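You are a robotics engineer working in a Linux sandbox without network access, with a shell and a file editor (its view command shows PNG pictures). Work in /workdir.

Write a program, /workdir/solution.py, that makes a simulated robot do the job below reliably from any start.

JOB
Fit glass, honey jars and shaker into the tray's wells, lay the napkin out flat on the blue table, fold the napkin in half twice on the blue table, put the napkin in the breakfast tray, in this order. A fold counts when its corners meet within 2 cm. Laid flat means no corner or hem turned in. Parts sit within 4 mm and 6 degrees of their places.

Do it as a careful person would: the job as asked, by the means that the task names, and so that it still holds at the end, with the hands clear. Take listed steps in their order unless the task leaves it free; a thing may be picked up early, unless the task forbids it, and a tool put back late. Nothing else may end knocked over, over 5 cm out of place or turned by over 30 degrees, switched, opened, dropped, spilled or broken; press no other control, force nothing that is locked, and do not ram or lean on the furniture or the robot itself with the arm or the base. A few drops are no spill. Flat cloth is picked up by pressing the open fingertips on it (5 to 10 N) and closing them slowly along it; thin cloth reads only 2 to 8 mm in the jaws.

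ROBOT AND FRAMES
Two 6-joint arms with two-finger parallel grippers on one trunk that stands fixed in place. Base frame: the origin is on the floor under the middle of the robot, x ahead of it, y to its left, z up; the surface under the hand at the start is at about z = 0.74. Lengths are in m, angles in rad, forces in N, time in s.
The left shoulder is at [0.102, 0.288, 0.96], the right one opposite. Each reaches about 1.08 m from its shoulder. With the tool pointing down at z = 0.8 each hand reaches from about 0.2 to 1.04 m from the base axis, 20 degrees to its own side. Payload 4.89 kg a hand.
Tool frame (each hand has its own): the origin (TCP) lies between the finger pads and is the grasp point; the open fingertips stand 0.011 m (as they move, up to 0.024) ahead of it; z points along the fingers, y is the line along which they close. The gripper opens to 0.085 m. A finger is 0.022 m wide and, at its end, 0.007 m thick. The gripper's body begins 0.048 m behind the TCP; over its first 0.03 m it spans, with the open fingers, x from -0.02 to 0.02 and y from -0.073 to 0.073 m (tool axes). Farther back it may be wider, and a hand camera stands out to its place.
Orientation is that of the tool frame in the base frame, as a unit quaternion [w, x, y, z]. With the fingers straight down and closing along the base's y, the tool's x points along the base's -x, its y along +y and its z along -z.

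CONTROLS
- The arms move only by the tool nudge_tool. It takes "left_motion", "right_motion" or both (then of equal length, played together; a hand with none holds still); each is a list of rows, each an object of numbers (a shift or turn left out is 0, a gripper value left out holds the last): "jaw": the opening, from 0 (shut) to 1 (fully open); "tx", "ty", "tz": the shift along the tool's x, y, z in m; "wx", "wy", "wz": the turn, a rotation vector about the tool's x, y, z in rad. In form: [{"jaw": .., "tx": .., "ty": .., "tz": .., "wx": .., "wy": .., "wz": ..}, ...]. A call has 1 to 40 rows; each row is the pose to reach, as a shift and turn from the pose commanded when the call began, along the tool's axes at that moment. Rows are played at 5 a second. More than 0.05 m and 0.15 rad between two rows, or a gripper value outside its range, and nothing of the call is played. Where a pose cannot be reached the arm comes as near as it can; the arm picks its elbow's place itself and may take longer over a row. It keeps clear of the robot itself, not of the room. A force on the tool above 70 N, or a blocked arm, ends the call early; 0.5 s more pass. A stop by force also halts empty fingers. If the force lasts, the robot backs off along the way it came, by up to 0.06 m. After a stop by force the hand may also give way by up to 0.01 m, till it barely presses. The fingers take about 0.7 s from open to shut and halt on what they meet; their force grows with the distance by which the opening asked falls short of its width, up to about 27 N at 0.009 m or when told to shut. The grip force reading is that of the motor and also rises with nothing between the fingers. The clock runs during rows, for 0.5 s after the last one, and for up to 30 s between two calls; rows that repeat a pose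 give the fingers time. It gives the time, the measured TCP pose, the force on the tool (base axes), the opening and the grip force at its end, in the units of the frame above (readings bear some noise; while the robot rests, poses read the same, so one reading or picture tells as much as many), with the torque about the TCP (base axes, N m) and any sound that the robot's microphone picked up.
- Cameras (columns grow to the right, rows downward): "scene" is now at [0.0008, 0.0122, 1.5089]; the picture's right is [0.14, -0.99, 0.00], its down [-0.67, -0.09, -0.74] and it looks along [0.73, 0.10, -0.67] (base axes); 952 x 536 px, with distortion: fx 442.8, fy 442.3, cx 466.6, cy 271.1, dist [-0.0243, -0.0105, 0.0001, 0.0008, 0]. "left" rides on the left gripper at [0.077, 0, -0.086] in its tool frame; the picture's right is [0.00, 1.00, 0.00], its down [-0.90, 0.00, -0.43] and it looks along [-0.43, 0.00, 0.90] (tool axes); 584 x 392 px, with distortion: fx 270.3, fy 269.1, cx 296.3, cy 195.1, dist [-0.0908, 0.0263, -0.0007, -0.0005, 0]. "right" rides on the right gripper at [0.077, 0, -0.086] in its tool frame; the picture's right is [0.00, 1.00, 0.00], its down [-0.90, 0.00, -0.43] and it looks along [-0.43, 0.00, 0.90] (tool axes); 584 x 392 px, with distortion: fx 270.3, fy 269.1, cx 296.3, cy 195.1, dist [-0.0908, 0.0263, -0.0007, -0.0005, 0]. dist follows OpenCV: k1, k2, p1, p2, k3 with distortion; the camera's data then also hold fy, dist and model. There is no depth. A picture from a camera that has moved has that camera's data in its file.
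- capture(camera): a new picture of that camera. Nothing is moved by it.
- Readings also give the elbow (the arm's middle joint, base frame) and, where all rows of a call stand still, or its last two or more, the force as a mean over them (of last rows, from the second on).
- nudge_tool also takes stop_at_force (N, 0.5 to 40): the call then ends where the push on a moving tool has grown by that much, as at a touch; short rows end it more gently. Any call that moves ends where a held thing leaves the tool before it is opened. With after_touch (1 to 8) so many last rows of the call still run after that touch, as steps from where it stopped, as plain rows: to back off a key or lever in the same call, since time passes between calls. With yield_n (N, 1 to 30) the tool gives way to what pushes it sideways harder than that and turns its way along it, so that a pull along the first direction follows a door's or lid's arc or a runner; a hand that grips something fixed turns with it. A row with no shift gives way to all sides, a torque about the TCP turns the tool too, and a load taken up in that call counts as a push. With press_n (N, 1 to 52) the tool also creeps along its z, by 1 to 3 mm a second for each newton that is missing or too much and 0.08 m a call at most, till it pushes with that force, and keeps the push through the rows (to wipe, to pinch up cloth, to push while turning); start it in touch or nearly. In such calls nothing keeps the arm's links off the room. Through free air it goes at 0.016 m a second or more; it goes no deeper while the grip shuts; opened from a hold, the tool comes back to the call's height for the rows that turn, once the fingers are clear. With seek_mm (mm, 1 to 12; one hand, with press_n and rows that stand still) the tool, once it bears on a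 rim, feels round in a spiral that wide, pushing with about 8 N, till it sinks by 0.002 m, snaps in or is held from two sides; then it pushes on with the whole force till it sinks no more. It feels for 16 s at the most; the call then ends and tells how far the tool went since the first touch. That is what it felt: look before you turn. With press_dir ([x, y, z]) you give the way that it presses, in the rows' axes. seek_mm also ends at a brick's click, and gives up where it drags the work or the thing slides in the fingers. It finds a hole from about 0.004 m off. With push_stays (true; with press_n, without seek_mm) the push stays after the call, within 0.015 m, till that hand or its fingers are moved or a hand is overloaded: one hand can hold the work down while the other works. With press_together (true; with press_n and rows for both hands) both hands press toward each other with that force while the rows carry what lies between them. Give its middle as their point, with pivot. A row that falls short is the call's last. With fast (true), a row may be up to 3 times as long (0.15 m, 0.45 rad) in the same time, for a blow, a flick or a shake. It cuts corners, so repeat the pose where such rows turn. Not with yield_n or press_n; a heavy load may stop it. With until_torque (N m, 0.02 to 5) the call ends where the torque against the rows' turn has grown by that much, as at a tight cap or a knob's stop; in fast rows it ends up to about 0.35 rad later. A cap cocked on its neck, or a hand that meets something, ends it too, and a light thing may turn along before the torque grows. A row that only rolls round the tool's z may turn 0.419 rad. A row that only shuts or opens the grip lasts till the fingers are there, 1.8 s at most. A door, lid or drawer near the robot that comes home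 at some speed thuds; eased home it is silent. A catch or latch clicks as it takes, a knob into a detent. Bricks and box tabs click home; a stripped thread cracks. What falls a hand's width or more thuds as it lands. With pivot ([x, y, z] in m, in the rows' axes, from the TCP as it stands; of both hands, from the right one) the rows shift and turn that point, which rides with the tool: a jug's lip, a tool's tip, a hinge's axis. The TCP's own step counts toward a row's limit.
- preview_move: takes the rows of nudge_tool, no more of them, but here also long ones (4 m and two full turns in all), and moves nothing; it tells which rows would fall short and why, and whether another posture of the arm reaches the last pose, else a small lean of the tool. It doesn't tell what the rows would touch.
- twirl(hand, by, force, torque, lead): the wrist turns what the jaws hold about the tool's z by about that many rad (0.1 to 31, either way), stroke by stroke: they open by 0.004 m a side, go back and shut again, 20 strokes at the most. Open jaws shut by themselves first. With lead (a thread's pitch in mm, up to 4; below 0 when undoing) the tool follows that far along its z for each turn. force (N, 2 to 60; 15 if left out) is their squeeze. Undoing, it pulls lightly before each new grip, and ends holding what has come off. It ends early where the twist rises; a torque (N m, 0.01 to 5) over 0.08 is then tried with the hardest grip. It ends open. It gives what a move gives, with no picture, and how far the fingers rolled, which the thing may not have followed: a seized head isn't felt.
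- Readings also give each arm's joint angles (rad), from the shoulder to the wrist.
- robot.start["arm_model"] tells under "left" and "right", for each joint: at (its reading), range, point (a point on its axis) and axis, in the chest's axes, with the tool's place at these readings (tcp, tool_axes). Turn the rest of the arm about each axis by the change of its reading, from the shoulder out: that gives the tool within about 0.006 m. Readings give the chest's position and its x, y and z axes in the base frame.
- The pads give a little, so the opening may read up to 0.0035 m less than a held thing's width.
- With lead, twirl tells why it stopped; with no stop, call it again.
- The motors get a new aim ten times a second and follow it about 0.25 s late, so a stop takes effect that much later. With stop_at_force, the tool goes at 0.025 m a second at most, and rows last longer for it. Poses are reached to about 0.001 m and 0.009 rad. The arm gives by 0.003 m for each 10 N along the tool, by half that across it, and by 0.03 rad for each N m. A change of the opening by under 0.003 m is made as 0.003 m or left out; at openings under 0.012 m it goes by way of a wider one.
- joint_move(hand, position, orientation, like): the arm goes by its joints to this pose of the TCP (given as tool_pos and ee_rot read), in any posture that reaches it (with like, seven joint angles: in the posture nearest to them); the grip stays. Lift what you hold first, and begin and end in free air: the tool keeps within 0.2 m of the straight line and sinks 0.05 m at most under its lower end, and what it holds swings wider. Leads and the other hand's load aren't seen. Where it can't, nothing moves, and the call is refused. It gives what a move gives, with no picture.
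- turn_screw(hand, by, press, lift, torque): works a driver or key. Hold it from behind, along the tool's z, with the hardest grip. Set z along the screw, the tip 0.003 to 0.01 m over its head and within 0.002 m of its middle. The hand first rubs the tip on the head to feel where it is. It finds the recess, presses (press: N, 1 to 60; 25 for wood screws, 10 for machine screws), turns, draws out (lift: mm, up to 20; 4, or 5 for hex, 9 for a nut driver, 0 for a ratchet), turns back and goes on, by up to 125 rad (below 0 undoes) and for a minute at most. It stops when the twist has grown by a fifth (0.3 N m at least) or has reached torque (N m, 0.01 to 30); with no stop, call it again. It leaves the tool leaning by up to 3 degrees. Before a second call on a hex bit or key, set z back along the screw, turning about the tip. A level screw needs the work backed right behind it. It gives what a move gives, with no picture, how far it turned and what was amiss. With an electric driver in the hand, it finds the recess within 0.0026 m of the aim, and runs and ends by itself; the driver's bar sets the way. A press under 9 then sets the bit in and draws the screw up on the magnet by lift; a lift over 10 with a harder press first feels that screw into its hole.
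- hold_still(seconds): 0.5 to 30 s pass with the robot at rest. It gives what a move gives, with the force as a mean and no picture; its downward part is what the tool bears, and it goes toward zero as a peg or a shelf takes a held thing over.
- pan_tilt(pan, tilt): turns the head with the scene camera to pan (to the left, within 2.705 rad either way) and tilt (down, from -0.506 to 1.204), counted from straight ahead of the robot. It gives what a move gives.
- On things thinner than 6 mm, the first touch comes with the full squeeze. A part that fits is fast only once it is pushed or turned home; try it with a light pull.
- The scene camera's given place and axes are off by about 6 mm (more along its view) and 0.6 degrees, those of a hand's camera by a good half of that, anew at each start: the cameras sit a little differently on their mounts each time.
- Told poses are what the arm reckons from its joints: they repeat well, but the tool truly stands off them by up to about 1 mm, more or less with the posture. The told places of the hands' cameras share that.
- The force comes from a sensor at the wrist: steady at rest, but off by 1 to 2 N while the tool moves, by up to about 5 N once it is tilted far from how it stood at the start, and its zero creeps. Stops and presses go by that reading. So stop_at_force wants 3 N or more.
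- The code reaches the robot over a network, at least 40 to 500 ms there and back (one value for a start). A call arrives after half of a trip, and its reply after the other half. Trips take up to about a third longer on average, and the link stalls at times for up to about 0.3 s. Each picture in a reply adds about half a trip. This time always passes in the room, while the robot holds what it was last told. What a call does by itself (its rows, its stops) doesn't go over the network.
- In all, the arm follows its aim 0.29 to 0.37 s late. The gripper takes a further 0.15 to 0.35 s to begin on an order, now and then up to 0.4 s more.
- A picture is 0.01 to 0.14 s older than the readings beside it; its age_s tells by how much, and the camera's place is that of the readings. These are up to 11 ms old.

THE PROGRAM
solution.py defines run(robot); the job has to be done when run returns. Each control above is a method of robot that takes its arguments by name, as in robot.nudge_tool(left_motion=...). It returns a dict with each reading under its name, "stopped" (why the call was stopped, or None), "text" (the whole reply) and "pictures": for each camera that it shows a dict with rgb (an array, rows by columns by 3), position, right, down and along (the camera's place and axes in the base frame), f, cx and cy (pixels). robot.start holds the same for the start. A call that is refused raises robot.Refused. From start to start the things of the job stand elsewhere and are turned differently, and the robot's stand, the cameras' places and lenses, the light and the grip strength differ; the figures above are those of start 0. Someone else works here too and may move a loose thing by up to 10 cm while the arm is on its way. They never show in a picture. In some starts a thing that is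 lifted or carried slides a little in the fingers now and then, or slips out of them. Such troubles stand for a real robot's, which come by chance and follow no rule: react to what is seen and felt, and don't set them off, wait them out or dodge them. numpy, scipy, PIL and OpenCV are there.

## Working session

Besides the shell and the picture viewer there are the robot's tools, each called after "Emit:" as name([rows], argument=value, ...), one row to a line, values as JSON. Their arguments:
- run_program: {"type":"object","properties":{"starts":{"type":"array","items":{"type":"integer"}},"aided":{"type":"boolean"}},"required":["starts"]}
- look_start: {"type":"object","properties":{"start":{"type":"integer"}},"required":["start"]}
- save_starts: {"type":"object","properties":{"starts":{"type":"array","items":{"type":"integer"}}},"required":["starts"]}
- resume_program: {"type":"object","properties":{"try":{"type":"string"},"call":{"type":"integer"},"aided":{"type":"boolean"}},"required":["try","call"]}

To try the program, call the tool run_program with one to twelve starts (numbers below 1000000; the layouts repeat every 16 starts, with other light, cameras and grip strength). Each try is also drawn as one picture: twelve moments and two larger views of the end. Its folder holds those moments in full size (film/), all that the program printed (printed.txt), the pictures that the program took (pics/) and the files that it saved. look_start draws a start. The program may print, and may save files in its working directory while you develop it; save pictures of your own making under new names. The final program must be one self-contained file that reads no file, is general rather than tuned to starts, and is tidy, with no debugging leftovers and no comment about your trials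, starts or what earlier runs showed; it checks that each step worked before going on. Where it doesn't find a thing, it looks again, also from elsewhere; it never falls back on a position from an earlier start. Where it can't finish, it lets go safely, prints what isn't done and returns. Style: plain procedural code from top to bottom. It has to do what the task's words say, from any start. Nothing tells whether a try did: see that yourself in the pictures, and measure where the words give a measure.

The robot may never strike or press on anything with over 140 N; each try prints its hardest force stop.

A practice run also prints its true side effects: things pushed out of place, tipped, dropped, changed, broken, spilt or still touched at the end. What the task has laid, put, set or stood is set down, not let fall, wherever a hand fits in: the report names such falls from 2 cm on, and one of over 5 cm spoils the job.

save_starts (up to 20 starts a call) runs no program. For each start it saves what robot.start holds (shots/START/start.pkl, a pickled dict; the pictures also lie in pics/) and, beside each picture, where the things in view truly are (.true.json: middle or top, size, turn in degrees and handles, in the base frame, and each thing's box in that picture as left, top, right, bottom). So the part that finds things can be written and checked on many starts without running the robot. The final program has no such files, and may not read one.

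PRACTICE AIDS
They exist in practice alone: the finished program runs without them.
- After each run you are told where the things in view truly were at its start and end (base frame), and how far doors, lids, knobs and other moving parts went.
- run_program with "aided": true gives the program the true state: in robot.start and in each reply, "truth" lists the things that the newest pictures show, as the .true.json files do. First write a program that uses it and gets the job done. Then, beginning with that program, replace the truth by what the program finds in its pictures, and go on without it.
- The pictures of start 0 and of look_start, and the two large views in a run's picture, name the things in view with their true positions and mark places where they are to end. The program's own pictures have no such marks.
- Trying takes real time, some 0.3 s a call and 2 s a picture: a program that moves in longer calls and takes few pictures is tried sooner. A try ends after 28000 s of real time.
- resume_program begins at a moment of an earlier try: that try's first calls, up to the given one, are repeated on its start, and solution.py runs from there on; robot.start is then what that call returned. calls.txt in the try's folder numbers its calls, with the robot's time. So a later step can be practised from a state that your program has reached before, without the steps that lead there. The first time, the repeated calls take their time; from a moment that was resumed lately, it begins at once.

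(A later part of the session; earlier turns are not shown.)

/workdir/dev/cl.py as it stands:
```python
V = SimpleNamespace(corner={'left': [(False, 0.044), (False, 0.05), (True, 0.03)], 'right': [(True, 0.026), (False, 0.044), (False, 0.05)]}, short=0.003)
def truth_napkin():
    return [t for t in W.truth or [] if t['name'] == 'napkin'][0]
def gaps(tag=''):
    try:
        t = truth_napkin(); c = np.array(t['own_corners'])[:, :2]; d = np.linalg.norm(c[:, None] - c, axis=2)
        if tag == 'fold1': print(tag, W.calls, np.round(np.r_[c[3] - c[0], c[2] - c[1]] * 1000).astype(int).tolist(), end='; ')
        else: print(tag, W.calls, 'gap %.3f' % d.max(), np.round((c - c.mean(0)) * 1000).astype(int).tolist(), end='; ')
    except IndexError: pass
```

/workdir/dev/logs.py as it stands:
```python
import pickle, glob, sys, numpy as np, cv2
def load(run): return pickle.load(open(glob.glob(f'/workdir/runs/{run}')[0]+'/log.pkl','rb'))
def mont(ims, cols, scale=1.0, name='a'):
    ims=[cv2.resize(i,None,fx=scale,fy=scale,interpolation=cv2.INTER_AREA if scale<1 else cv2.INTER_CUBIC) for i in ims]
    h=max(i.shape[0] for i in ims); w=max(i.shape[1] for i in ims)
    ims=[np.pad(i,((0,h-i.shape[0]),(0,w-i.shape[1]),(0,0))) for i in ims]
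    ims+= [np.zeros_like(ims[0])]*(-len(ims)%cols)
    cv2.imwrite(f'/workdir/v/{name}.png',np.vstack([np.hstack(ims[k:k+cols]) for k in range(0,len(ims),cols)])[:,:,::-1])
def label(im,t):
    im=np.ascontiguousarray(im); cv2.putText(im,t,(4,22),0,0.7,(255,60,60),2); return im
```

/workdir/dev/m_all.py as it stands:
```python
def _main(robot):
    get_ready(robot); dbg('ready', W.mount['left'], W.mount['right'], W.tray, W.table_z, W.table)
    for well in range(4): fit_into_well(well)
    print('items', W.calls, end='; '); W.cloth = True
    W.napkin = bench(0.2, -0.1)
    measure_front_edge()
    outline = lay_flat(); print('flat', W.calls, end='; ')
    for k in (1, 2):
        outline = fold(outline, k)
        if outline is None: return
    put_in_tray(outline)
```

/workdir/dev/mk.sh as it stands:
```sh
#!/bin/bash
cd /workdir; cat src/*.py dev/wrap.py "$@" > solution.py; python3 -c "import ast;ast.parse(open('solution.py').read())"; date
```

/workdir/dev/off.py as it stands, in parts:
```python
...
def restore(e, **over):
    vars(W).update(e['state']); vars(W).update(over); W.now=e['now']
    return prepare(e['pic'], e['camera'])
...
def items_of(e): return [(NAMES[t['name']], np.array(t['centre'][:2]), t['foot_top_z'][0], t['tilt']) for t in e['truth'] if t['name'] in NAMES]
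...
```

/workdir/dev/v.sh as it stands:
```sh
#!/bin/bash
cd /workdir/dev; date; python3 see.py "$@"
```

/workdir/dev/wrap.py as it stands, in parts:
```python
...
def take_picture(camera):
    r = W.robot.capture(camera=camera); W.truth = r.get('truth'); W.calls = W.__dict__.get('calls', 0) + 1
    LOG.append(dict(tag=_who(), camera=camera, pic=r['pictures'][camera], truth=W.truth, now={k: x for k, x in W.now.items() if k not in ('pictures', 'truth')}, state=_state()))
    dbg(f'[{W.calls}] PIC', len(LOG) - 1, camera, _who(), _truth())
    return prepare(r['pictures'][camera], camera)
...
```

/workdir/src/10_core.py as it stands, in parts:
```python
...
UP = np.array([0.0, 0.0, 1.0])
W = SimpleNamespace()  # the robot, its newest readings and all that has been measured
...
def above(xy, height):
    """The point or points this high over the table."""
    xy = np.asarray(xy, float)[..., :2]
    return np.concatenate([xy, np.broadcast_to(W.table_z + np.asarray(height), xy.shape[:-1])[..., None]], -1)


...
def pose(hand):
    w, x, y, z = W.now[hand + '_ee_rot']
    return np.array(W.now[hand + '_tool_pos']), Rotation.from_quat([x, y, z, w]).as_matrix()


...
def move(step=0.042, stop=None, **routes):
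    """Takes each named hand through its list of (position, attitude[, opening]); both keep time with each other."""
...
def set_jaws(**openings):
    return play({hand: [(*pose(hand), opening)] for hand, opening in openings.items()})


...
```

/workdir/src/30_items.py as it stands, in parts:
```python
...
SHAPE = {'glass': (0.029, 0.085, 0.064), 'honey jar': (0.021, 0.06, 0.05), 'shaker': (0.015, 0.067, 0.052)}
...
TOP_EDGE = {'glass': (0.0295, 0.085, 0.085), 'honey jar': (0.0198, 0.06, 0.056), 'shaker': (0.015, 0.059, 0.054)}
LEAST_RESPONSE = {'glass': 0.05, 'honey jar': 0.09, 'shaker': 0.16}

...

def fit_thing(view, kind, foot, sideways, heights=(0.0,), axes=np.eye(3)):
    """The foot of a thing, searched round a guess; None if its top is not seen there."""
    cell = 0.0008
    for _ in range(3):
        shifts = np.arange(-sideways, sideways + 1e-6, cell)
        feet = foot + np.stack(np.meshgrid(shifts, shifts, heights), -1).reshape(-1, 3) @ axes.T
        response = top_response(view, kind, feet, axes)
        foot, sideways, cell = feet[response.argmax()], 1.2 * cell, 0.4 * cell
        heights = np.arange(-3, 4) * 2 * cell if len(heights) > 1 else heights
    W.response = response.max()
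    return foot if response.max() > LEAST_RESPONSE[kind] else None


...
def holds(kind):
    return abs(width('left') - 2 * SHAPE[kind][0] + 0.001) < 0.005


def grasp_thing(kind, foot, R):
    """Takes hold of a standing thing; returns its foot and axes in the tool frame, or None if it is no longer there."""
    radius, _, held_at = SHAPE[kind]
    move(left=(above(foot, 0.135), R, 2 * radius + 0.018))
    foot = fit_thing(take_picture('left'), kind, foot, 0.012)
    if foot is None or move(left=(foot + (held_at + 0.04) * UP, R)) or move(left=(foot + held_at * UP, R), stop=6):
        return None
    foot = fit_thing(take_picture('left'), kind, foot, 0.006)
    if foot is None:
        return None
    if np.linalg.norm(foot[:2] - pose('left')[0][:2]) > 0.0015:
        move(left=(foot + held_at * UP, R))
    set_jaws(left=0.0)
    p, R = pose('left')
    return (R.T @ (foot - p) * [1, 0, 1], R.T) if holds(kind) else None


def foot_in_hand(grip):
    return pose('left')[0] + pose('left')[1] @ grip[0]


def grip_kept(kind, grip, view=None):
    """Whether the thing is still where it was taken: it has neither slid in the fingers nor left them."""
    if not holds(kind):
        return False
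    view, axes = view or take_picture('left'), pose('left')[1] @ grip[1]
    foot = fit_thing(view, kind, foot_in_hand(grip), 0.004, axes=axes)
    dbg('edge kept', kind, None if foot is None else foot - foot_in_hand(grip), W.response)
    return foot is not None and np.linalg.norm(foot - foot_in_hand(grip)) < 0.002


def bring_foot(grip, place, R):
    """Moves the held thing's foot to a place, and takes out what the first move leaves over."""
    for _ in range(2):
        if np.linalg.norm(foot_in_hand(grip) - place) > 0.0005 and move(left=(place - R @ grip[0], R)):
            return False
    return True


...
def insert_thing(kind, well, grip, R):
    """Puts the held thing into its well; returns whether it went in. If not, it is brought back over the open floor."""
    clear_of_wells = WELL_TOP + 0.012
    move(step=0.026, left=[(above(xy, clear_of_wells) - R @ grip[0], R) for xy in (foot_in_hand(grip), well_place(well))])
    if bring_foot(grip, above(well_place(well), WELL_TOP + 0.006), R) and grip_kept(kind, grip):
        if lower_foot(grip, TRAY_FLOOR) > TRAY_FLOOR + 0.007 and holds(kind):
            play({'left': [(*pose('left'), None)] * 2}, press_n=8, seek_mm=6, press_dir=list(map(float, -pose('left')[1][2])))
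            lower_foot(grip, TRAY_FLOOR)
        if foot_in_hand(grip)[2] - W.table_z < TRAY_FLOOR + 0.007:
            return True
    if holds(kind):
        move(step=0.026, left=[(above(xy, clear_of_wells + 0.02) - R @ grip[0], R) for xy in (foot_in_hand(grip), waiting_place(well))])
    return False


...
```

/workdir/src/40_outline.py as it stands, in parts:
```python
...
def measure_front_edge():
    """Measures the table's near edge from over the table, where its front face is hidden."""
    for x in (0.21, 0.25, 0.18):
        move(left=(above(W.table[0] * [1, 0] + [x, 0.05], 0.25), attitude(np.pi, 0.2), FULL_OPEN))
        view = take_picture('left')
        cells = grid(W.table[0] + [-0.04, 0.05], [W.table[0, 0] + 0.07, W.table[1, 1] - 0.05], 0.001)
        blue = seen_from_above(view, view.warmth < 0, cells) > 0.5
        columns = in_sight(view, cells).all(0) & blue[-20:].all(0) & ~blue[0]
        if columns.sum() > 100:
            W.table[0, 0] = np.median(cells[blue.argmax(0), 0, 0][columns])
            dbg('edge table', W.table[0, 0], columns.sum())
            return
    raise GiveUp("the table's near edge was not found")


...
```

```bash
cd /workdir; grep -vE "nudge [0-9]+ (view_from|let_go|roll_over)" runs/035_start1/dev.txt | sed -E 's/napkin open.*//; s/, /,/g; s/0\././g' | cut -c1-200 | sed -n 18,200p | grep -E "PIC.*(carry|grip_kept|fit_into)|kept|lower_foot|insert|stopped|grasp_thing.* w .0[2-5]" | head -90
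```

```text
[18] PIC 11 left survey<fit_into_well break [.824,.42] z .74; juice [.888,.234] z .74; honey [.807,.241] z .74; honey [.872,.114] z .74; salt  [.797,.173] z .74; 
[21] PIC 12 left grasp_thing<fit_into_well break [.824,.42] z .74; juice [.888,.234] z .74; honey [.807,.241] z .74; honey [.872,.114] z .74; salt  [.797,.173] z .74; 
[24] PIC 13 left grasp_thing<fit_into_well break [.824,.42] z .74; juice [.888,.234] z .74; honey [.807,.241] z .74; honey [.872,.114] z .74; salt  [.797,.173] z .74; 
[27] PIC 14 left carry_to_tray<fit_into_well break [.824,.42] z .74; juice [.872,.246] z .749; honey [.807,.241] z .74; honey [.872,.114] z .74; salt  [.797,.173] z .74; 
edge kept glass None .049800001084804535
[28] nudge 5 lower_foot t 35.5 {'stop_at_force': 5} l [.8705,.2467,.8044] w .0559 stopped in row 5 (left hand): the force on the tool changed by as much as was asked; the commanded pose now li
[31] PIC 15 scene find_tray<fit_into_well break [.824,.42] z .74; juice [.872,.246] z .74; honey [.807,.241] z .74; honey [.872,.114] z .74; salt  [.797,.173] z .74; 
[33] PIC 16 left find_tray<fit_into_well break [.824,.42] z .74; juice [.872,.246] z .74; honey [.807,.241] z .74; honey [.872,.114] z .74; salt  [.797,.173] z .74; 
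[35] PIC 17 left survey<fit_into_well break [.824,.42] z .74; juice [.872,.246] z .74; honey [.807,.241] z .74; honey [.872,.114] z .74; salt  [.797,.173] z .74; 
[37] PIC 18 left survey<fit_into_well break [.824,.42] z .74; juice [.872,.246] z .74; honey [.807,.241] z .74; honey [.872,.114] z .74; salt  [.797,.173] z .74; 
[40] PIC 19 left grasp_thing<fit_into_well break [.824,.42] z .74; juice [.872,.246] z .74; honey [.807,.241] z .74; honey [.872,.114] z .74; salt  [.797,.173] z .74; 
[43] PIC 20 left grasp_thing<fit_into_well break [.824,.42] z .74; juice [.872,.246] z .74; honey [.807,.241] z .74; honey [.872,.114] z .74; salt  [.797,.173] z .74; 
[46] PIC 21 left carry_to_tray<fit_into_well break [.824,.42] z .74; juice [.872,.247] z .748; honey [.807,.241] z .74; honey [.872,.114] z .74; salt  [.797,.173] z .74; 
edge kept glass [.0007,.0013,-.0] .05119999870657921
[48] PIC 22 left carry_to_tray<fit_into_well break [.824,.42] z .74; juice [.868,.35] z .786; honey [.807,.241] z .74; honey [.872,.114] z .74; salt  [.797,.173] z .74; 
edge kept glass [.0002,.0014,-.0] .061000000685453415
[49] nudge 5 insert_thing t 6.4  l [.944,.3368,.8391] w .0559 
[52] PIC 23 left grip_kept<insert_thing<fit_into_well break [.824,.42] z .74; juice [.945,.336] z .769; honey [.807,.241] z .74; honey [.872,.114] z .74; salt  [.797,.173] z .74; 
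edge kept glass [-.0,.0015,.0] .05939999967813492
[53] nudge 10 lower_foot t 64.9 {'stop_at_force': 5} l [.9442,.3363,.8093] w .0559 stopped in row 10 (left hand): the force on the tool changed by as much as was asked; the commanded pose now l
[56] PIC 24 left fit_into_well break [.824,.42] z .74; juice [.946,.336] z .746; honey [.807,.241] z .74; honey [.872,.114] z .74; salt  [.797,.173] z .74; 
[58] PIC 25 left survey<fit_into_well break [.824,.42] z .74; juice [.946,.336] z .746; honey [.807,.241] z .74; honey [.872,.114] z .74; salt  [.797,.173] z .74; 
[61] PIC 26 left grasp_thing<fit_into_well break [.824,.42] z .74; juice [.946,.336] z .746; honey [.807,.241] z .74; honey [.872,.114] z .74; salt  [.797,.173] z .74; 
[64] PIC 27 left grasp_thing<fit_into_well break [.824,.42] z .74; juice [.946,.336] z .746; honey [.807,.241] z .74; honey [.872,.114] z .74; salt  [.797,.173] z .74; 
[67] PIC 28 left carry_to_tray<fit_into_well break [.824,.42] z .74; juice [.946,.336] z .746; honey [.823,.254] z .749; honey [.872,.114] z .74; salt  [.797,.173] z .74; 
edge kept honey jar [.0016,.0014,-.0] .14319999516010284
[68] nudge 6 lower_foot t 81.6 {'stop_at_force': 5} l [.8218,.2545,.7896] w .0408 stopped in row 6 (left hand): the force on the tool changed by as much as was asked; the commanded pose now li
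[71] PIC 29 scene find_tray<fit_into_well break [.824,.42] z .74; juice [.946,.336] z .746; honey [.823,.254] z .74; honey [.872,.114] z .74; salt  [.797,.173] z .74; 
[73] PIC 30 left find_tray<fit_into_well break [.824,.42] z .74; juice [.946,.336] z .746; honey [.823,.254] z .74; honey [.872,.114] z .74; salt  [.797,.173] z .74; 
[75] PIC 31 left survey<fit_into_well break [.824,.42] z .74; juice [.946,.336] z .746; honey [.823,.254] z .74; honey [.872,.114] z .74; salt  [.797,.173] z .74; 
[77] PIC 32 left survey<fit_into_well break [.824,.42] z .74; juice [.946,.336] z .746; honey [.823,.254] z .74; honey [.872,.114] z .74; salt  [.797,.173] z .74; 
[80] PIC 33 left grasp_thing<fit_into_well break [.824,.42] z .74; juice [.946,.336] z .746; honey [.823,.254] z .74; honey [.872,.114] z .74; salt  [.797,.173] z .74; 
[83] PIC 34 left grasp_thing<fit_into_well break [.824,.42] z .74; juice [.946,.336] z .746; honey [.823,.254] z .74; honey [.872,.114] z .74; salt  [.797,.173] z .74; 
[86] PIC 35 left carry_to_tray<fit_into_well break [.824,.42] z .74; juice [.946,.336] z .746; honey [.799,.253] z .748; honey [.872,.114] z .74; salt  [.797,.173] z .74; 
edge kept honey jar [.0017,.0006,.0] .15000000596046448
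[88] PIC 36 left carry_to_tray<fit_into_well break [.824,.42] z .74; juice [.946,.336] z .746; honey [.866,.401] z .786; honey [.872,.114] z .74; salt  [.797,.173] z .74; 
edge kept honey jar [.0011,-.0001,-.0] .1542000025510788
[89] nudge 5 insert_thing t 108.6  l [.944,.4028,.8247] w .0404 
[92] PIC 37 left grip_kept<insert_thing<fit_into_well break [.824,.42] z .74; juice [.946,.336] z .746; honey [.945,.403] z .763; honey [.872,.114] z .74; salt  [.797,.173] z .74; 
edge kept honey jar [.0025,-.0034,.0] .11620000004768372
[93] nudge 5 insert_thing t 112.1  l [.8659,.4023,.8439] w .0404 
[94] nudge 21 lower_foot t 116.0 {'stop_at_force': 5} l [.866,.4017,.8015] w .0404 stopped in row 17 (left hand): the force on the tool changed by as much as was asked; the commanded pose now l
[97] PIC 38 scene find_tray<fit_into_well break [.824,.42] z .74; juice [.946,.336] z .746; honey [.867,.401] z .746; honey [.872,.114] z .74; salt  [.797,.173] z .74; 
[99] PIC 39 left find_tray<fit_into_well break [.824,.42] z .74; juice [.946,.336] z .746; honey [.867,.401] z .746; honey [.872,.114] z .74; salt  [.797,.173] z .74; 
[101] PIC 40 left survey<fit_into_well break [.824,.42] z .74; juice [.946,.336] z .746; honey [.867,.401] z .746; honey [.872,.114] z .74; salt  [.797,.173] z .74; 
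[104] PIC 41 left grasp_thing<fit_into_well break [.824,.42] z .74; juice [.946,.336] z .746; honey [.867,.401] z .746; honey [.872,.114] z .74; salt  [.797,.173] z .74; 
[107] PIC 42 left grasp_thing<fit_into_well break [.824,.42] z .74; juice [.946,.336] z .746; honey [.867,.401] z .746; honey [.872,.114] z .74; salt  [.797,.173] z .74; 
[110] PIC 43 left carry_to_tray<fit_into_well break [.824,.42] z .74; juice [.946,.336] z .746; honey [.867,.402] z .755; honey [.872,.114] z .74; salt  [.797,.173] z .74; 
edge kept honey jar [.001,.0009,.0] .1680999994277954
[111] nudge 5 insert_thing t 136.9  l [.9455,.4023,.8247] w .0413 
[113] PIC 44 left grip_kept<insert_thing<fit_into_well break [.824,.42] z .74; juice [.946,.336] z .746; honey [.946,.403] z .77; honey [.872,.114] z .74; salt  [.797,.173] z .74; 
edge kept honey jar [.0011,.0007,.0] .1437000036239624
[114] nudge 10 lower_foot t 139.6 {'stop_at_force': 5} l [.9453,.4034,.8083] w .0413 stopped in row 6 (left hand): the force on the tool changed by as much as was asked; the commanded pose now li
[115] nudge 2 insert_thing t 142.5 {'press_n': 8,'seek_mm': 6,'press_dir': [-.3947686849110681,.000778017116376567,.9187802131646898]} l [.9449,.4029,.7954] w .0413 stopped in row 2 (left hand): it sa
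[116] nudge 2 lower_foot t 143.6 {'stop_at_force': 5} l [.9449,.4029,.7954] w .0413 stopped in row 2 (left hand): the force on the tool changed by as much as was asked; the commanded pose now li
[119] PIC 45 left fit_into_well break [.824,.42] z .74; juice [.946,.336] z .746; honey [.946,.402] z .746; honey [.872,.114] z .74; salt  [.797,.173] z .74; 
[121] PIC 46 left survey<fit_into_well break [.824,.42] z .74; juice [.946,.336] z .746; honey [.946,.402] z .746; honey [.872,.114] z .74; salt  [.797,.173] z .74; 
[124] PIC 47 left grasp_thing<fit_into_well break [.824,.42] z .74; juice [.946,.336] z .746; honey [.946,.402] z .746; honey [.872,.114] z .74; salt  [.797,.173] z .74; 
[127] PIC 48 left grasp_thing<fit_into_well break [.824,.42] z .74; juice [.946,.336] z .746; honey [.946,.402] z .746; honey [.872,.114] z .74; salt  [.797,.173] z .74; 
[130] PIC 49 left carry_to_tray<fit_into_well break [.824,.42] z .74; juice [.946,.336] z .746; honey [.946,.402] z .746; honey [.873,.255] z .748; salt  [.797,.173] z .74; 
edge kept honey jar [.0005,.001,-.0] .15520000457763672
[132] PIC 50 left carry_to_tray<fit_into_well break [.824,.42] z .74; juice [.946,.336] z .746; honey [.946,.402] z .746; honey [.868,.462] z .782; salt  [.797,.173] z .74; 
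edge kept honey jar [.0023,-.0013,.0] .11219999939203262
[133] nudge 18 lower_foot t 167.5 {'stop_at_force': 5} l [.8668,.4622,.7993] w .0408 stopped in row 15 (left hand): the force on the tool changed by as much as was asked; the commanded pose now l
[136] PIC 51 scene find_tray<fit_into_well break [.824,.42] z .74; juice [.946,.336] z .746; honey [.946,.402] z .746; honey [.868,.461] z .746; salt  [.797,.173] z .74; 
[138] PIC 52 left find_tray<fit_into_well break [.824,.42] z .74; juice [.946,.336] z .746; honey [.946,.402] z .746; honey [.868,.461] z .746; salt  [.797,.173] z .74; 
[140] PIC 53 left survey<fit_into_well break [.824,.42] z .74; juice [.946,.336] z .746; honey [.946,.402] z .746; honey [.868,.461] z .746; salt  [.797,.173] z .74; 
[142] PIC 54 left survey<fit_into_well break [.824,.42] z .74; juice [.946,.336] z .746; honey [.946,.402] z .746; honey [.868,.461] z .746; salt  [.797,.173] z .74; 
[144] PIC 55 left survey<fit_into_well break [.824,.42] z .74; juice [.946,.336] z .746; honey [.946,.402] z .746; honey [.868,.461] z .746; salt  [.797,.173] z .74; 
[147] PIC 56 left grasp_thing<fit_into_well break [.824,.42] z .74; juice [.946,.336] z .746; honey [.946,.402] z .746; honey [.868,.461] z .746; salt  [.797,.173] z .74; 
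[150] PIC 57 left grasp_thing<fit_into_well break [.824,.42] z .74; juice [.946,.336] z .746; honey [.946,.402] z .746; honey [.868,.461] z .746; salt  [.797,.173] z .74; 
[153] PIC 58 left carry_to_tray<fit_into_well break [.824,.42] z .74; juice [.946,.336] z .746; honey [.946,.402] z .746; honey [.865,.462] z .756; salt  [.797,.173] z .74; 
edge kept honey jar [.0007,-.0001,.0] .1664000004529953
[154] nudge 5 insert_thing t 193.4  l [.9446,.4637,.8247] w .0413 
[157] PIC 59 left grip_kept<insert_thing<fit_into_well break [.824,.42] z .74; juice [.946,.336] z .746; honey [.946,.402] z .746; honey [.945,.463] z .769; salt  [.797,.173] z .74; 
edge kept honey jar [.0006,.0007,-.0] .1388999968767166
[158] nudge 10 lower_foot t 197.9 {'stop_at_force': 5} l [.9449,.464,.7954] w .0413 stopped in row 10 (left hand): the force on the tool changed by as much as was asked; the commanded pose now l
[161] PIC 60 left fit_into_well break [.824,.42] z .74; juice [.946,.336] z .746; honey [.946,.402] z .746; honey [.945,.463] z .746; salt  [.797,.173] z .74; 
[163] PIC 61 left survey<fit_into_well break [.824,.42] z .74; juice [.946,.336] z .746; honey [.946,.402] z .746; honey [.945,.463] z .746; salt  [.797,.173] z .74; 
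[167] nudge 2 grasp_thing t 216.8  l [.7972,.1742,.874] w .0484 
[168] PIC 62 left grasp_thing<fit_into_well break [.824,.42] z .74; juice [.946,.336] z .746; honey [.946,.402] z .746; honey [.945,.463] z .746; salt  [.797,.173] z .74; 
[169] nudge 2 grasp_thing t 218.0  l [.7961,.1744,.8317] w .0484 
[170] nudge 1 grasp_thing t 22.2 {'stop_at_force': 6} l [.7954,.1745,.7913] w .0484 
[171] PIC 63 left grasp_thing<fit_into_well break [.824,.42] z .74; juice [.946,.336] z .746; honey [.946,.402] z .746; honey [.945,.463] z .746; salt  [.797,.173] z .74; 
[174] PIC 64 left carry_to_tray<fit_into_well break [.824,.42] z .74; juice [.946,.336] z .746; honey [.946,.402] z .746; honey [.945,.463] z .746; salt  [.823,.26] z .74; 
edge kept shaker [.001,.0027,.0] .43059998750686646
[175] nudge 6 lower_foot t 224.8 {'stop_at_force': 5} l [.8239,.2605,.8008] w .0295 stopped in row 3 (left hand): the force on the tool changed by as much as was asked; the commanded pose now li
[178] PIC 65 scene find_tray<fit_into_well break [.824,.42] z .74; juice [.946,.336] z .746; honey [.946,.402] z .746; honey [.945,.463] z .746; salt  [.823,.259] z .74; 
[180] PIC 66 left find_tray<fit_into_well break [.824,.42] z .74; juice [.946,.336] z .746; honey [.946,.402] z .746; honey [.945,.463] z .746; salt  [.823,.259] z .74; 
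[182] PIC 67 left survey<fit_into_well break [.824,.42] z .74; juice [.946,.336] z .746; honey [.946,.402] z .746; honey [.945,.463] z .746; salt  [.823,.259] z .74; 
```

```bash
cd /workdir; cat dev/see.py; dev/v.sh 035_start13 "[-3,-2,-1]" 3 0.8
```

```text
import sys, glob
from logs import *
run=sys.argv[1] if len(sys.argv)>1 and sys.argv[1]!='-' else sorted(glob.glob('/workdir/runs/*'))[-1].split('/')[-1]
L=load(run); idx=eval(sys.argv[2]) if len(sys.argv)>2 else range(len(L))
ims=[]
for i in idx:
    im=L[i]['pic']['rgb']
    if L[i]['camera']=='scene': im=cv2.resize(im[110:430,300:777],(584,392),interpolation=cv2.INTER_CUBIC)
    im=np.clip(im.astype(np.float32)*min(2,200/np.percentile(im,99)),0,255).astype(np.uint8)
    ims.append(label(im,str(i)))
cols=int(sys.argv[3]) if len(sys.argv)>3 else 3
mont(ims,cols,float(sys.argv[4]) if len(sys.argv)>4 else 0.75); print(run,len(L))
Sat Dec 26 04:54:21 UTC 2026
035_start13 41
```

View /workdir/v/a.png

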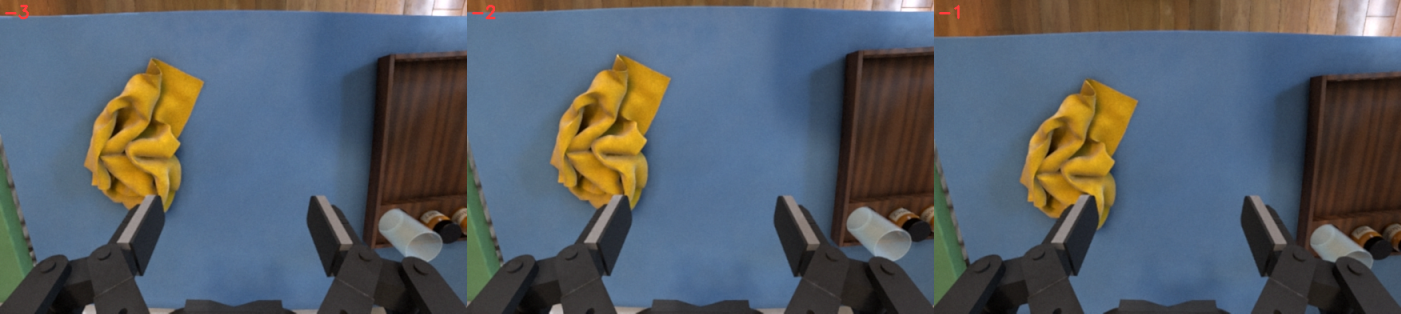

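```bash
cd /workdir; for s in 1 13 14 15; do echo == $s; grep -E "kept|lower_foot|seek" runs/035_start$s/dev.txt | sed -E 's/, /,/g; s/0\././g; s/\(left hand\).*//; s/\{.*\}//' | cut -c1-90 | awk '{printf "%s | ", $0} END {print ""}' | sed 's/edge kept //g; s/nudge [0-9]* lower_foot t [0-9.]* //g; s/stopped in row [0-9]*//g; s/\(\.[0-9][0-9][0-9][0-9]\)[0-9]*/\1/g' | cut -c1-1500; done; grep "break \[" runs/035_start1/dev.txt | awk '{print $1,$5,$6,$7,$8}' | tail -14
```

```text
== 1
glass None .0498 | [28]  l [.8705,.2467,.8044] w .0559   | glass [.0007,.0013,-.0] .0511 | glass [.0002,.0014,-.0] .0610 | [52] PIC 23 left grip_kept<insert_thing<fit_into_well break [.824,.42] z .74; juice [.945, | glass [-.0,.0015,.0] .0593 | [53]  l [.9442,.3363,.8093] w .0559   | honey jar [.0016,.0014,-.0] .1431 | [68]  l [.8218,.2545,.7896] w .0408   | honey jar [.0017,.0006,.0] .1500 | honey jar [.0011,-.0001,-.0] .1542 | [92] PIC 37 left grip_kept<insert_thing<fit_into_well break [.824,.42] z .74; juice [.946, | honey jar [.0025,-.0034,.0] .1162 | [94]  l [.866,.4017,.8015] w .0404   | honey jar [.001,.0009,.0] .1680 | [113] PIC 44 left grip_kept<insert_thing<fit_into_well break [.824,.42] z .74; juice [.946 | honey jar [.0011,.0007,.0] .1437 | [114]  l [.9453,.4034,.8083] w .0413   | [115] nudge 2 insert_thing t 142.5  l [.9449,.4029,.7954] w .0413   | [116]  l [.9449,.4029,.7954] w .0413   | honey jar [.0005,.001,-.0] .1552 | honey jar [.0023,-.0013,.0] .1121 | [133]  l [.8668,.4622,.7993] w .0408   | honey jar [.0007,-.0001,.0] .1664 | [157] PIC 59 left grip_kept<insert_thing<fit_into_well break [.824,.42] z .74; juice [.946 | honey jar [.0006,.0007,-.0] .1388 | [158]  l [.9449,.464,.7954] w .0413   | shaker [.001,.0027,.0] .4305 | [175]  l [.8239,.2605,.8008] w .0295   | shaker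 [-.0001,.0017,.0] .5490 | shaker [-.0014,.0012,.0] .4262 | [207] PIC 76 left grip_kept<insert_thing<fit_into_well break [.824,.42] z .74; juice [.946 | shaker [-.0013,.0012,.0] .5396 | [208
== 13
glass [.0003,-.0001,.0] .0632 | [31] PIC 15 left grip_kept<insert_thing<fit_into_well break [.82,.413] z .74; juice [.947, | glass [.0006,-.0001,-.0] .0612 | [32]  l [.9458,.3342,.8183] w .0564   | [33] nudge 2 insert_thing t 44.2  l [.9471,.3341,.8105] w .0564   | [34]  l [.9471,.3341,.8105] w .0564   | honey jar [-.0005,-.0005,.0] .1246 | honey jar [-.0009,-.0011,-.0] .1466 | [54] PIC 22 left grip_kept<insert_thing<fit_into_well break [.822,.412] z .74; juice [.949 | honey jar [-.0009,-.0014,-.0] .1269 | [55]  l [.9425,.4018,.7972] w .0407   | honey jar [-.0002,-.0006,.0] .1941 | honey jar [.0001,.0003,.0] .1946 | [77] PIC 29 left grip_kept<insert_thing<fit_into_well break [.822,.412] z .74; juice [.949 | honey jar [-.0002,.0002,.0] .1655 | [78]  l [.9394,.4616,.7963] w .0416   | shaker [-.0002,-.0007,.0] .6089 | shaker [.0004,.0001,-.0] .4041 | [98] PIC 36 left grip_kept<insert_thing<fit_into_well break [.822,.412] z .74; juice [.949 | shaker [.0003,-.0003,-.0] .5527 | [99]  l [.935,.5172,.7978] w .03   | 
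== 14
glass [-.0001,.0005,-.0] .0869 | glass [-.0002,.0003,-.0] .0961 | [32] PIC 16 left grip_kept<insert_thing<fit_into_well break [.861,.432] z .74; juice [.982 | glass [.0001,.0005,-.0] .0834 | [33]  l [.9807,.3467,.8104] w .0563   | honey jar [.0001,.0002,.0] .1423 | honey jar [-.0001,-.0008,-.0] .1465 | [71] PIC 30 left grip_kept<insert_thing<fit_into_well break [.861,.432] z .74; juice [.983 | honey jar [-.0001,-.0009,.0] .1098 | [72]  l [.9806,.4138,.7965] w .0416   | honey jar [.0005,.0005,-.0] .1897 | honey jar [-.0002,.0007,.0] .1891 | [94] PIC 37 left grip_kept<insert_thing<fit_into_well break [.861,.432] z .74; juice [.983 | honey jar [.0,.0006,-.0] .1689 | [95]  l [.9808,.4733,.7961] w .0406   | shaker [-.0005,.0003,.0] .5440 | shaker [-.0005,.0008,.0] .4219 | [115] PIC 44 left grip_kept<insert_thing<fit_into_well break [.861,.432] z .74; juice [.98 | shaker [-.0006,.0005,.0] .7325 | [116]  l [.9813,.5298,.7985] w .0294   | 
== 15
glass [.0003,.0003,-.0] .0603 | glass [-.0001,-.0001,-.0] .0625 | [33] PIC 16 left grip_kept<insert_thing<fit_into_well break [.835,.431] z .74; juice [.953 | glass [.0005,-.0006,-.0] .0584 | [34]  l [.9536,.3438,.8138] w .0556   | honey jar [-.0004,-.0005,.0] .1574 | honey jar [.0002,-.0002,-.0] .1206 | [53] PIC 23 left grip_kept<insert_thing<fit_into_well break [.835,.431] z .74; juice [.955 | honey jar [-.0006,-.0004,.0] .1172 | [54]  l [.9542,.4114,.7951] w .0408   | honey jar [.0003,-.0004,-.0] .1937 | honey jar [-.0002,-.0001,-.0] .2199 | [75] PIC 30 left grip_kept<insert_thing<fit_into_well break [.835,.431] z .74; juice [.955 | honey jar [-.0002,-.0003,-.0] .1906 | [76]  l [.9558,.4714,.8078] w .0412   | [77] nudge 2 insert_thing t 119.3  l [.957,.4783,.7958] w .0412  | [78]  l [.9573,.4783,.7958] w .0412   | shaker [-.0001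,-.0003,-.0] .4918 | shaker [.0002,-.0005,.0] .3837 | [103] PIC 40 left grip_kept<insert_thing<fit_into_well break [.836,.437] z .74; juice [.95 | shaker [.0004,-.0006,.0] .7481 | [104]  l [.9582,.5314,.7966] w .0296   | 
[182] survey<fit_into_well break [0.824, 0.42]
[185] grasp_thing<fit_into_well break [0.824, 0.42]
[188] find_tray<fit_into_well break [0.824, 0.42]
[190] find_tray<fit_into_well break [0.824, 0.42]
[192] survey<fit_into_well break [0.824, 0.42]
[195] grasp_thing<fit_into_well break [0.824, 0.42]
[198] grasp_thing<fit_into_well break [0.824, 0.42]
[201] carry_to_tray<fit_into_well break [0.824, 0.42]
[203] carry_to_tray<fit_into_well break [0.824, 0.42]
[207] grip_kept<insert_thing<fit_into_well break [0.824, 0.42]
[213] fit_into_well break [0.827, 0.425]
[214] find_tray<fit_into_well break [0.827, 0.425]
[216] find_tray<fit_into_well break [0.827, 0.425]
[218] fit_into_well break [0.827, 0.425]
```

```bash
cd /workdir; sed -i 's/for x in (0.21, 0.25, 0.18):/for x in (0.15, 0.12, 0.18):/' src/40_outline.py; dev/v.sh 035_start1 "[14,28,37,50,64,63]" 3 0.8; cat dev/logs.py
```

```text
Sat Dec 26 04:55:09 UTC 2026
035_start1 84
import pickle, glob, sys, numpy as np, cv2
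def load(run): return pickle.load(open(glob.glob(f'/workdir/runs/{run}')[0]+'/log.pkl','rb'))
def mont(ims, cols, scale=1.0, name='a'):
    ims=[cv2.resize(i,None,fx=scale,fy=scale,interpolation=cv2.INTER_AREA if scale<1 else cv2.INTER_CUBIC) for i in ims]
    h=max(i.shape[0] for i in ims); w=max(i.shape[1] for i in ims)
    ims=[np.pad(i,((0,h-i.shape[0]),(0,w-i.shape[1]),(0,0))) for i in ims]
    ims+= [np.zeros_like(ims[0])]*(-len(ims)%cols)
    cv2.imwrite(f'/workdir/v/{name}.png',np.vstack([np.hstack(ims[k:k+cols]) for k in range(0,len(ims),cols)])[:,:,::-1])
def label(im,t):
    im=np.ascontiguousarray(im); cv2.putText(im,t,(4,22),0,0.7,(255,60,60),2); return im
```

View /workdir/v/a.png

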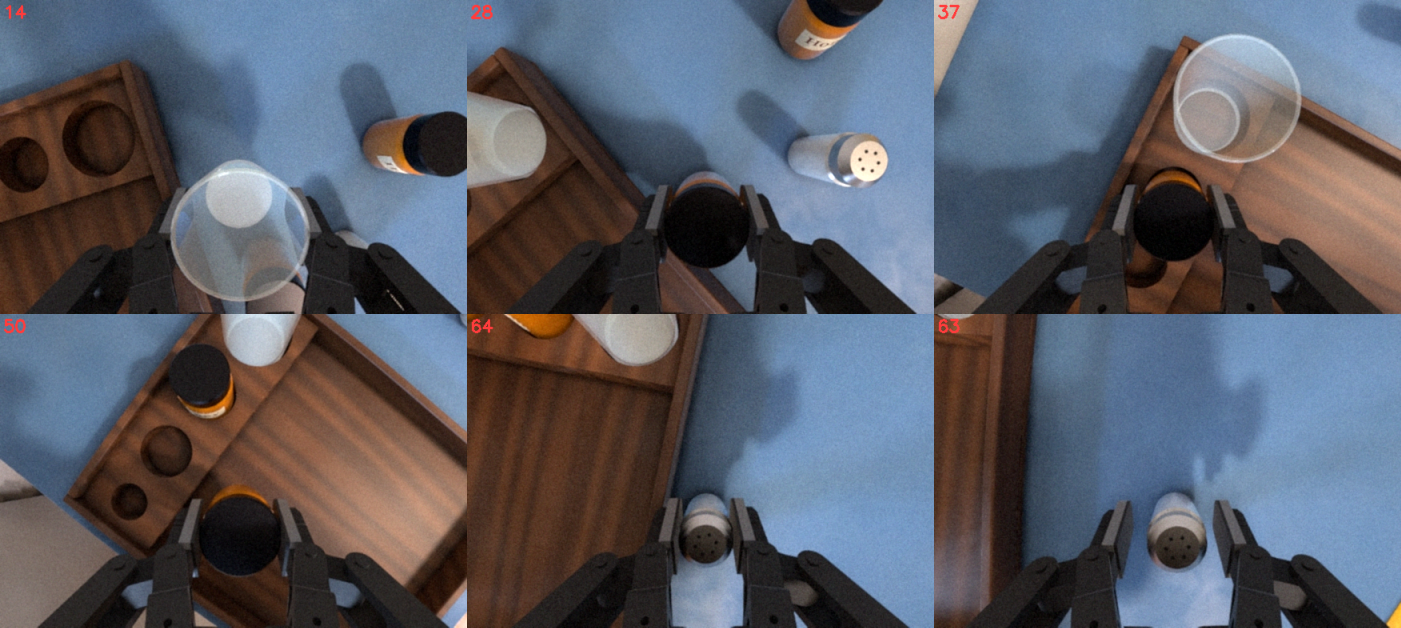

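```bash
cd /workdir/dev; cat > t9.py <<'P'
from off import *
def dbg(*a): pass
for run in ['035_start1','035_start13','035_start14','035_start15']:
    L=load(run); ref=None; out=[]
    for i,e in enumerate(L):
        if e['tag'].startswith('grasp_thing'): ref=None; gi=i
        if not (e['tag'].startswith('carry_to') or e['tag'].startswith('grip_kept')): continue
        v=restore(e); p,R=pose('left')
        it=min(items_of(e),key=lambda t:np.linalg.norm(t[1]-p[:2])); kind=it[0]
        true=np.r_[it[1],it[2]]; guess=p-SHAPE[kind][2]*UP
        old=dict(LEAST_RESPONSE); LEAST_RESPONSE.update({k:0 for k in old}); t=time.time()
        f=fit_thing(v,kind,guess,0.005,np.arange(-0.026,0.005,0.002)); LEAST_RESPONSE.update(old)
        out.append(f"{i} {kind[:2]} tru {np.round((true-guess)*1000).astype(int).tolist()} t{it[3]:.0f} fit {np.round((f-guess)*1000,1).tolist()} r{W.response:.3f}".replace(', ',',').replace('0.','.'))
    print(run, '%.2fs'%(time.time()-t)); print(' | '.join(out))
P
python3 t9.py
```

```text
035_start1 0.07s
14 gl tru [2,0,0] t0 fit [.9,1.3,.4] r.050 | 21 gl tru [2,0,0] t0 fit [.6,1.5,.6] r.053 | 22 gl tru [1,-1,0] t0 fit [.4,1.4,1.3] r.063 | 23 gl tru [1,0,0] t0 fit [.3,1.3,1.4] r.060 | 28 ho tru [1,0,0] t0 fit [.9,1.7,-1.7] r.180 | 35 ho tru [2,-1,0] t1 fit [.3,1.6,-2.6] r.206 | 36 ho tru [0,-1,0] t0 fit [.5,1.2,-1.6] r.154 | 37 ho tru [1,-1,-6] t1 fit [1.8,-1.0,-3.7] r.175 | 43 ho tru [1,-1,1] t0 fit [1.8,-.6,3.2] r.177 | 44 ho tru [1,0,1] t0 fit [1.5,-.2,2.0] r.171 | 49 ho tru [1,-1,-1] t0 fit [-.1,1.4,-2.4] r.179 | 50 ho tru [2,0,-4] t1 fit [1.6,-.1,-3.9] r.142 | 58 ho tru [1,-1,1] t0 fit [.8,.3,-.6] r.172 | 59 ho tru [0,-1,1] t0 fit [-.2,1.5,-2.0] r.160 | 64 sh tru [-1,-1,-9] t1 fit [-2.7,1.4,-9.9] r.591 | 74 sh tru [1,0,0] t0 fit [-2.8,.7,-5.7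] r.558 | 75 sh tru [0,1,-2] t0 fit [-1.0,-2.2,-7.2] r.452 | 76 sh tru [0,1,-2] t0 fit [-.7,-2.3,-7.4] r.494
035_start13 0.07s
14 gl tru [1,-1,-1] t0 fit [-.2,-.8,.6] r.077 | 15 gl tru [1,-1,0] t0 fit [-.5,-.7,.1] r.068 | 20 ho tru [0,-2,-1] t0 fit [-1.2,.3,-2.8] r.159 | 21 ho tru [0,-1,-1] t0 fit [-.2,-1.6,1.3] r.160 | 22 ho tru [0,-1,-1] t0 fit [-.2,-2.1,1.2] r.140 | 27 ho tru [1,1,0] t0 fit [-3.1,-.9,-4.8] r.222 | 28 ho tru [0,2,-1] t1 fit [.1,1.5,1.9] r.219 | 29 ho tru [-1,1,0] t0 fit [-1.0,-3.3,-6.3] r.179 | 34 sh tru [2,0,1] t0 fit [-2.1,-1.1,-1.3] r.539 | 35 sh tru [0,0,0] t0 fit [.3,-2.1,-2.2] r.343 | 36 sh tru [0,1,0] t1 fit [-.0,-1.9,-.5] r.457
035_start14 0.06s
14 gl tru [2,-1,-1] t0 fit [-.1,.2,.3] r.094 | 15 gl tru [2,-1,0] t0 fit [-.2,-.0,.3] r.086 | 16 gl tru [2,-1,-1] t0 fit [.3,-.0,.5] r.079 | 21 ho tru [1,-1,0] t0 fit [-.6,.5,-.5] r.159 | 22 ho tru [-19,-45,-40] t0 fit [-4.3,-6.2,-18.8] r.013 | 29 ho tru [1,-2,-1] t0 fit [-.8,.6,-1.7] r.151 | 30 ho tru [1,-2,0] t0 fit [.5,-1.3,1.9] r.118 | 35 ho tru [1,0,0] t0 fit [-3.5,-.2,-6.0] r.224 | 36 ho tru [0,1,-1] t0 fit [-.0,1.3,1.5] r.203 | 37 ho tru [0,1,-1] t0 fit [-.2,1.4,1.6] r.187 | 42 sh tru [2,0,0] t0 fit [-2.9,-.3,-4.5] r.557 | 43 sh tru [0,1,-1] t0 fit [-.7,-2.0,-4.7] r.393 | 44 sh tru [1,0,0] t0 fit [-.5,-.4,-.4] r.678
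035_start15 0.06s
14 gl tru [1,-1,2] t0 fit [1.2,-.6,2.5] r.076 | 15 gl tru [1,0,2] t0 fit [1.1,-.6,3.1] r.092 | 16 gl tru [-1,0,-5] t3 fit [-3.3,.3,-3.7] r.085 | 21 ho tru [1,0,1] t0 fit [-2.3,.3,-4.8] r.180 | 22 ho tru [1,0,1] t0 fit [.9,-.3,-.5] r.132 | 23 ho tru [1,-1,1] t0 fit [.5,-1.5,1.6] r.122 | 28 ho tru [1,0,2] t0 fit [-2.2,-1.1,-3.7] r.220 | 29 ho tru [0,1,0] t2 fit [-1.7,-3.7,-6.0] r.206 | 30 ho tru [1,0,0] t2 fit [-1.5,-3.6,-5.5] r.217 | 38 sh tru [1,0,2] t0 fit [-.6,-.6,-.8] r.463 | 39 sh tru [0,1,1] t1 fit [.6,-.7,.3] r.410 | 40 sh tru [1,1,1] t1 fit [.6,-1.3,-1.5] r.783
```

```bash
cd /workdir; python3 - <<'P'
s=open('src/30_items.py').read()
a=s.index('def grasp_thing'); b=s.index('def bring_foot')
s=s[:a]+'''def grasp_thing(kind, foot, R):
    """Takes hold of a standing thing; returns its foot, axes and look in the tool frame, or None if it is no longer there."""
    radius, _, held_at = SHAPE[kind]
    move(left=(above(foot, 0.135), R, 2 * radius + 0.018))
    foot = fit_thing(take_picture('left'), kind, foot, 0.012)
    if foot is None or move(left=(foot + (held_at + 0.04) * UP, R)) or move(left=(foot + held_at * UP, R), stop=6):
        return None
    foot = fit_thing(take_picture('left'), kind, foot, 0.006)
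    if foot is None:
        return None
    if np.linalg.norm(foot[:2] - pose('left')[0][:2]) > 0.0015:
        move(left=(foot + held_at * UP, R))
    set_jaws(left=0.0)
    foot = fit_thing(take_picture('left'), kind, foot, 0.004, clarity=0.6)
    if foot is None or not holds(kind):
        return None
    p, R = pose('left')
    return SimpleNamespace(foot=R.T @ (foot - p) * [1, 0, 1], axes=R.T, seen=R.T @ (foot - p))


def foot_in_hand(grip):
    return pose('left')[0] + pose('left')[1] @ grip.foot


def grip_kept(kind, grip, view):
    """Whether the thing is still where it was taken: it has neither slid in the fingers nor left them."""
    p, R = pose('left')
    foot = fit_thing(view, kind, p + R @ grip.seen, 0.005, axes=R @ grip.axes, clarity=0.6)
    dbg('edge kept', kind, None if foot is None else foot - p - R @ grip.seen, W.response)
    return holds(kind) and foot is not None and np.linalg.norm(foot - p - R @ grip.seen) < 0.0028


'''+s[b:]
s=s.replace("heights=(0.0,), axes=np.eye(3)):","heights=(0.0,), axes=np.eye(3), clarity=1.0):").replace("> LEAST_RESPONSE[kind] else None","> clarity * LEAST_RESPONSE[kind] else None")
s=s.replace("grip[0]","grip.foot").replace("and grip_kept(kind, grip):","and grip_kept(kind, grip, take_picture('left')):")
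s=s.replace("LEAST_RESPONSE = {'glass': 0.05,","LEAST_RESPONSE = {'glass': 0.045,")
open('src/30_items.py','w').write(s)
P
grep -n "grip\[" src/*.py; dev/mk.sh dev/cl.py dev/m_all.py
```

```text
src/60_napkin.py:229:    if not scoop_at_edge({'left': (grip[1], station(grip, 0, 0.0, 1.3)[1])}):
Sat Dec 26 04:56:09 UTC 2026
```

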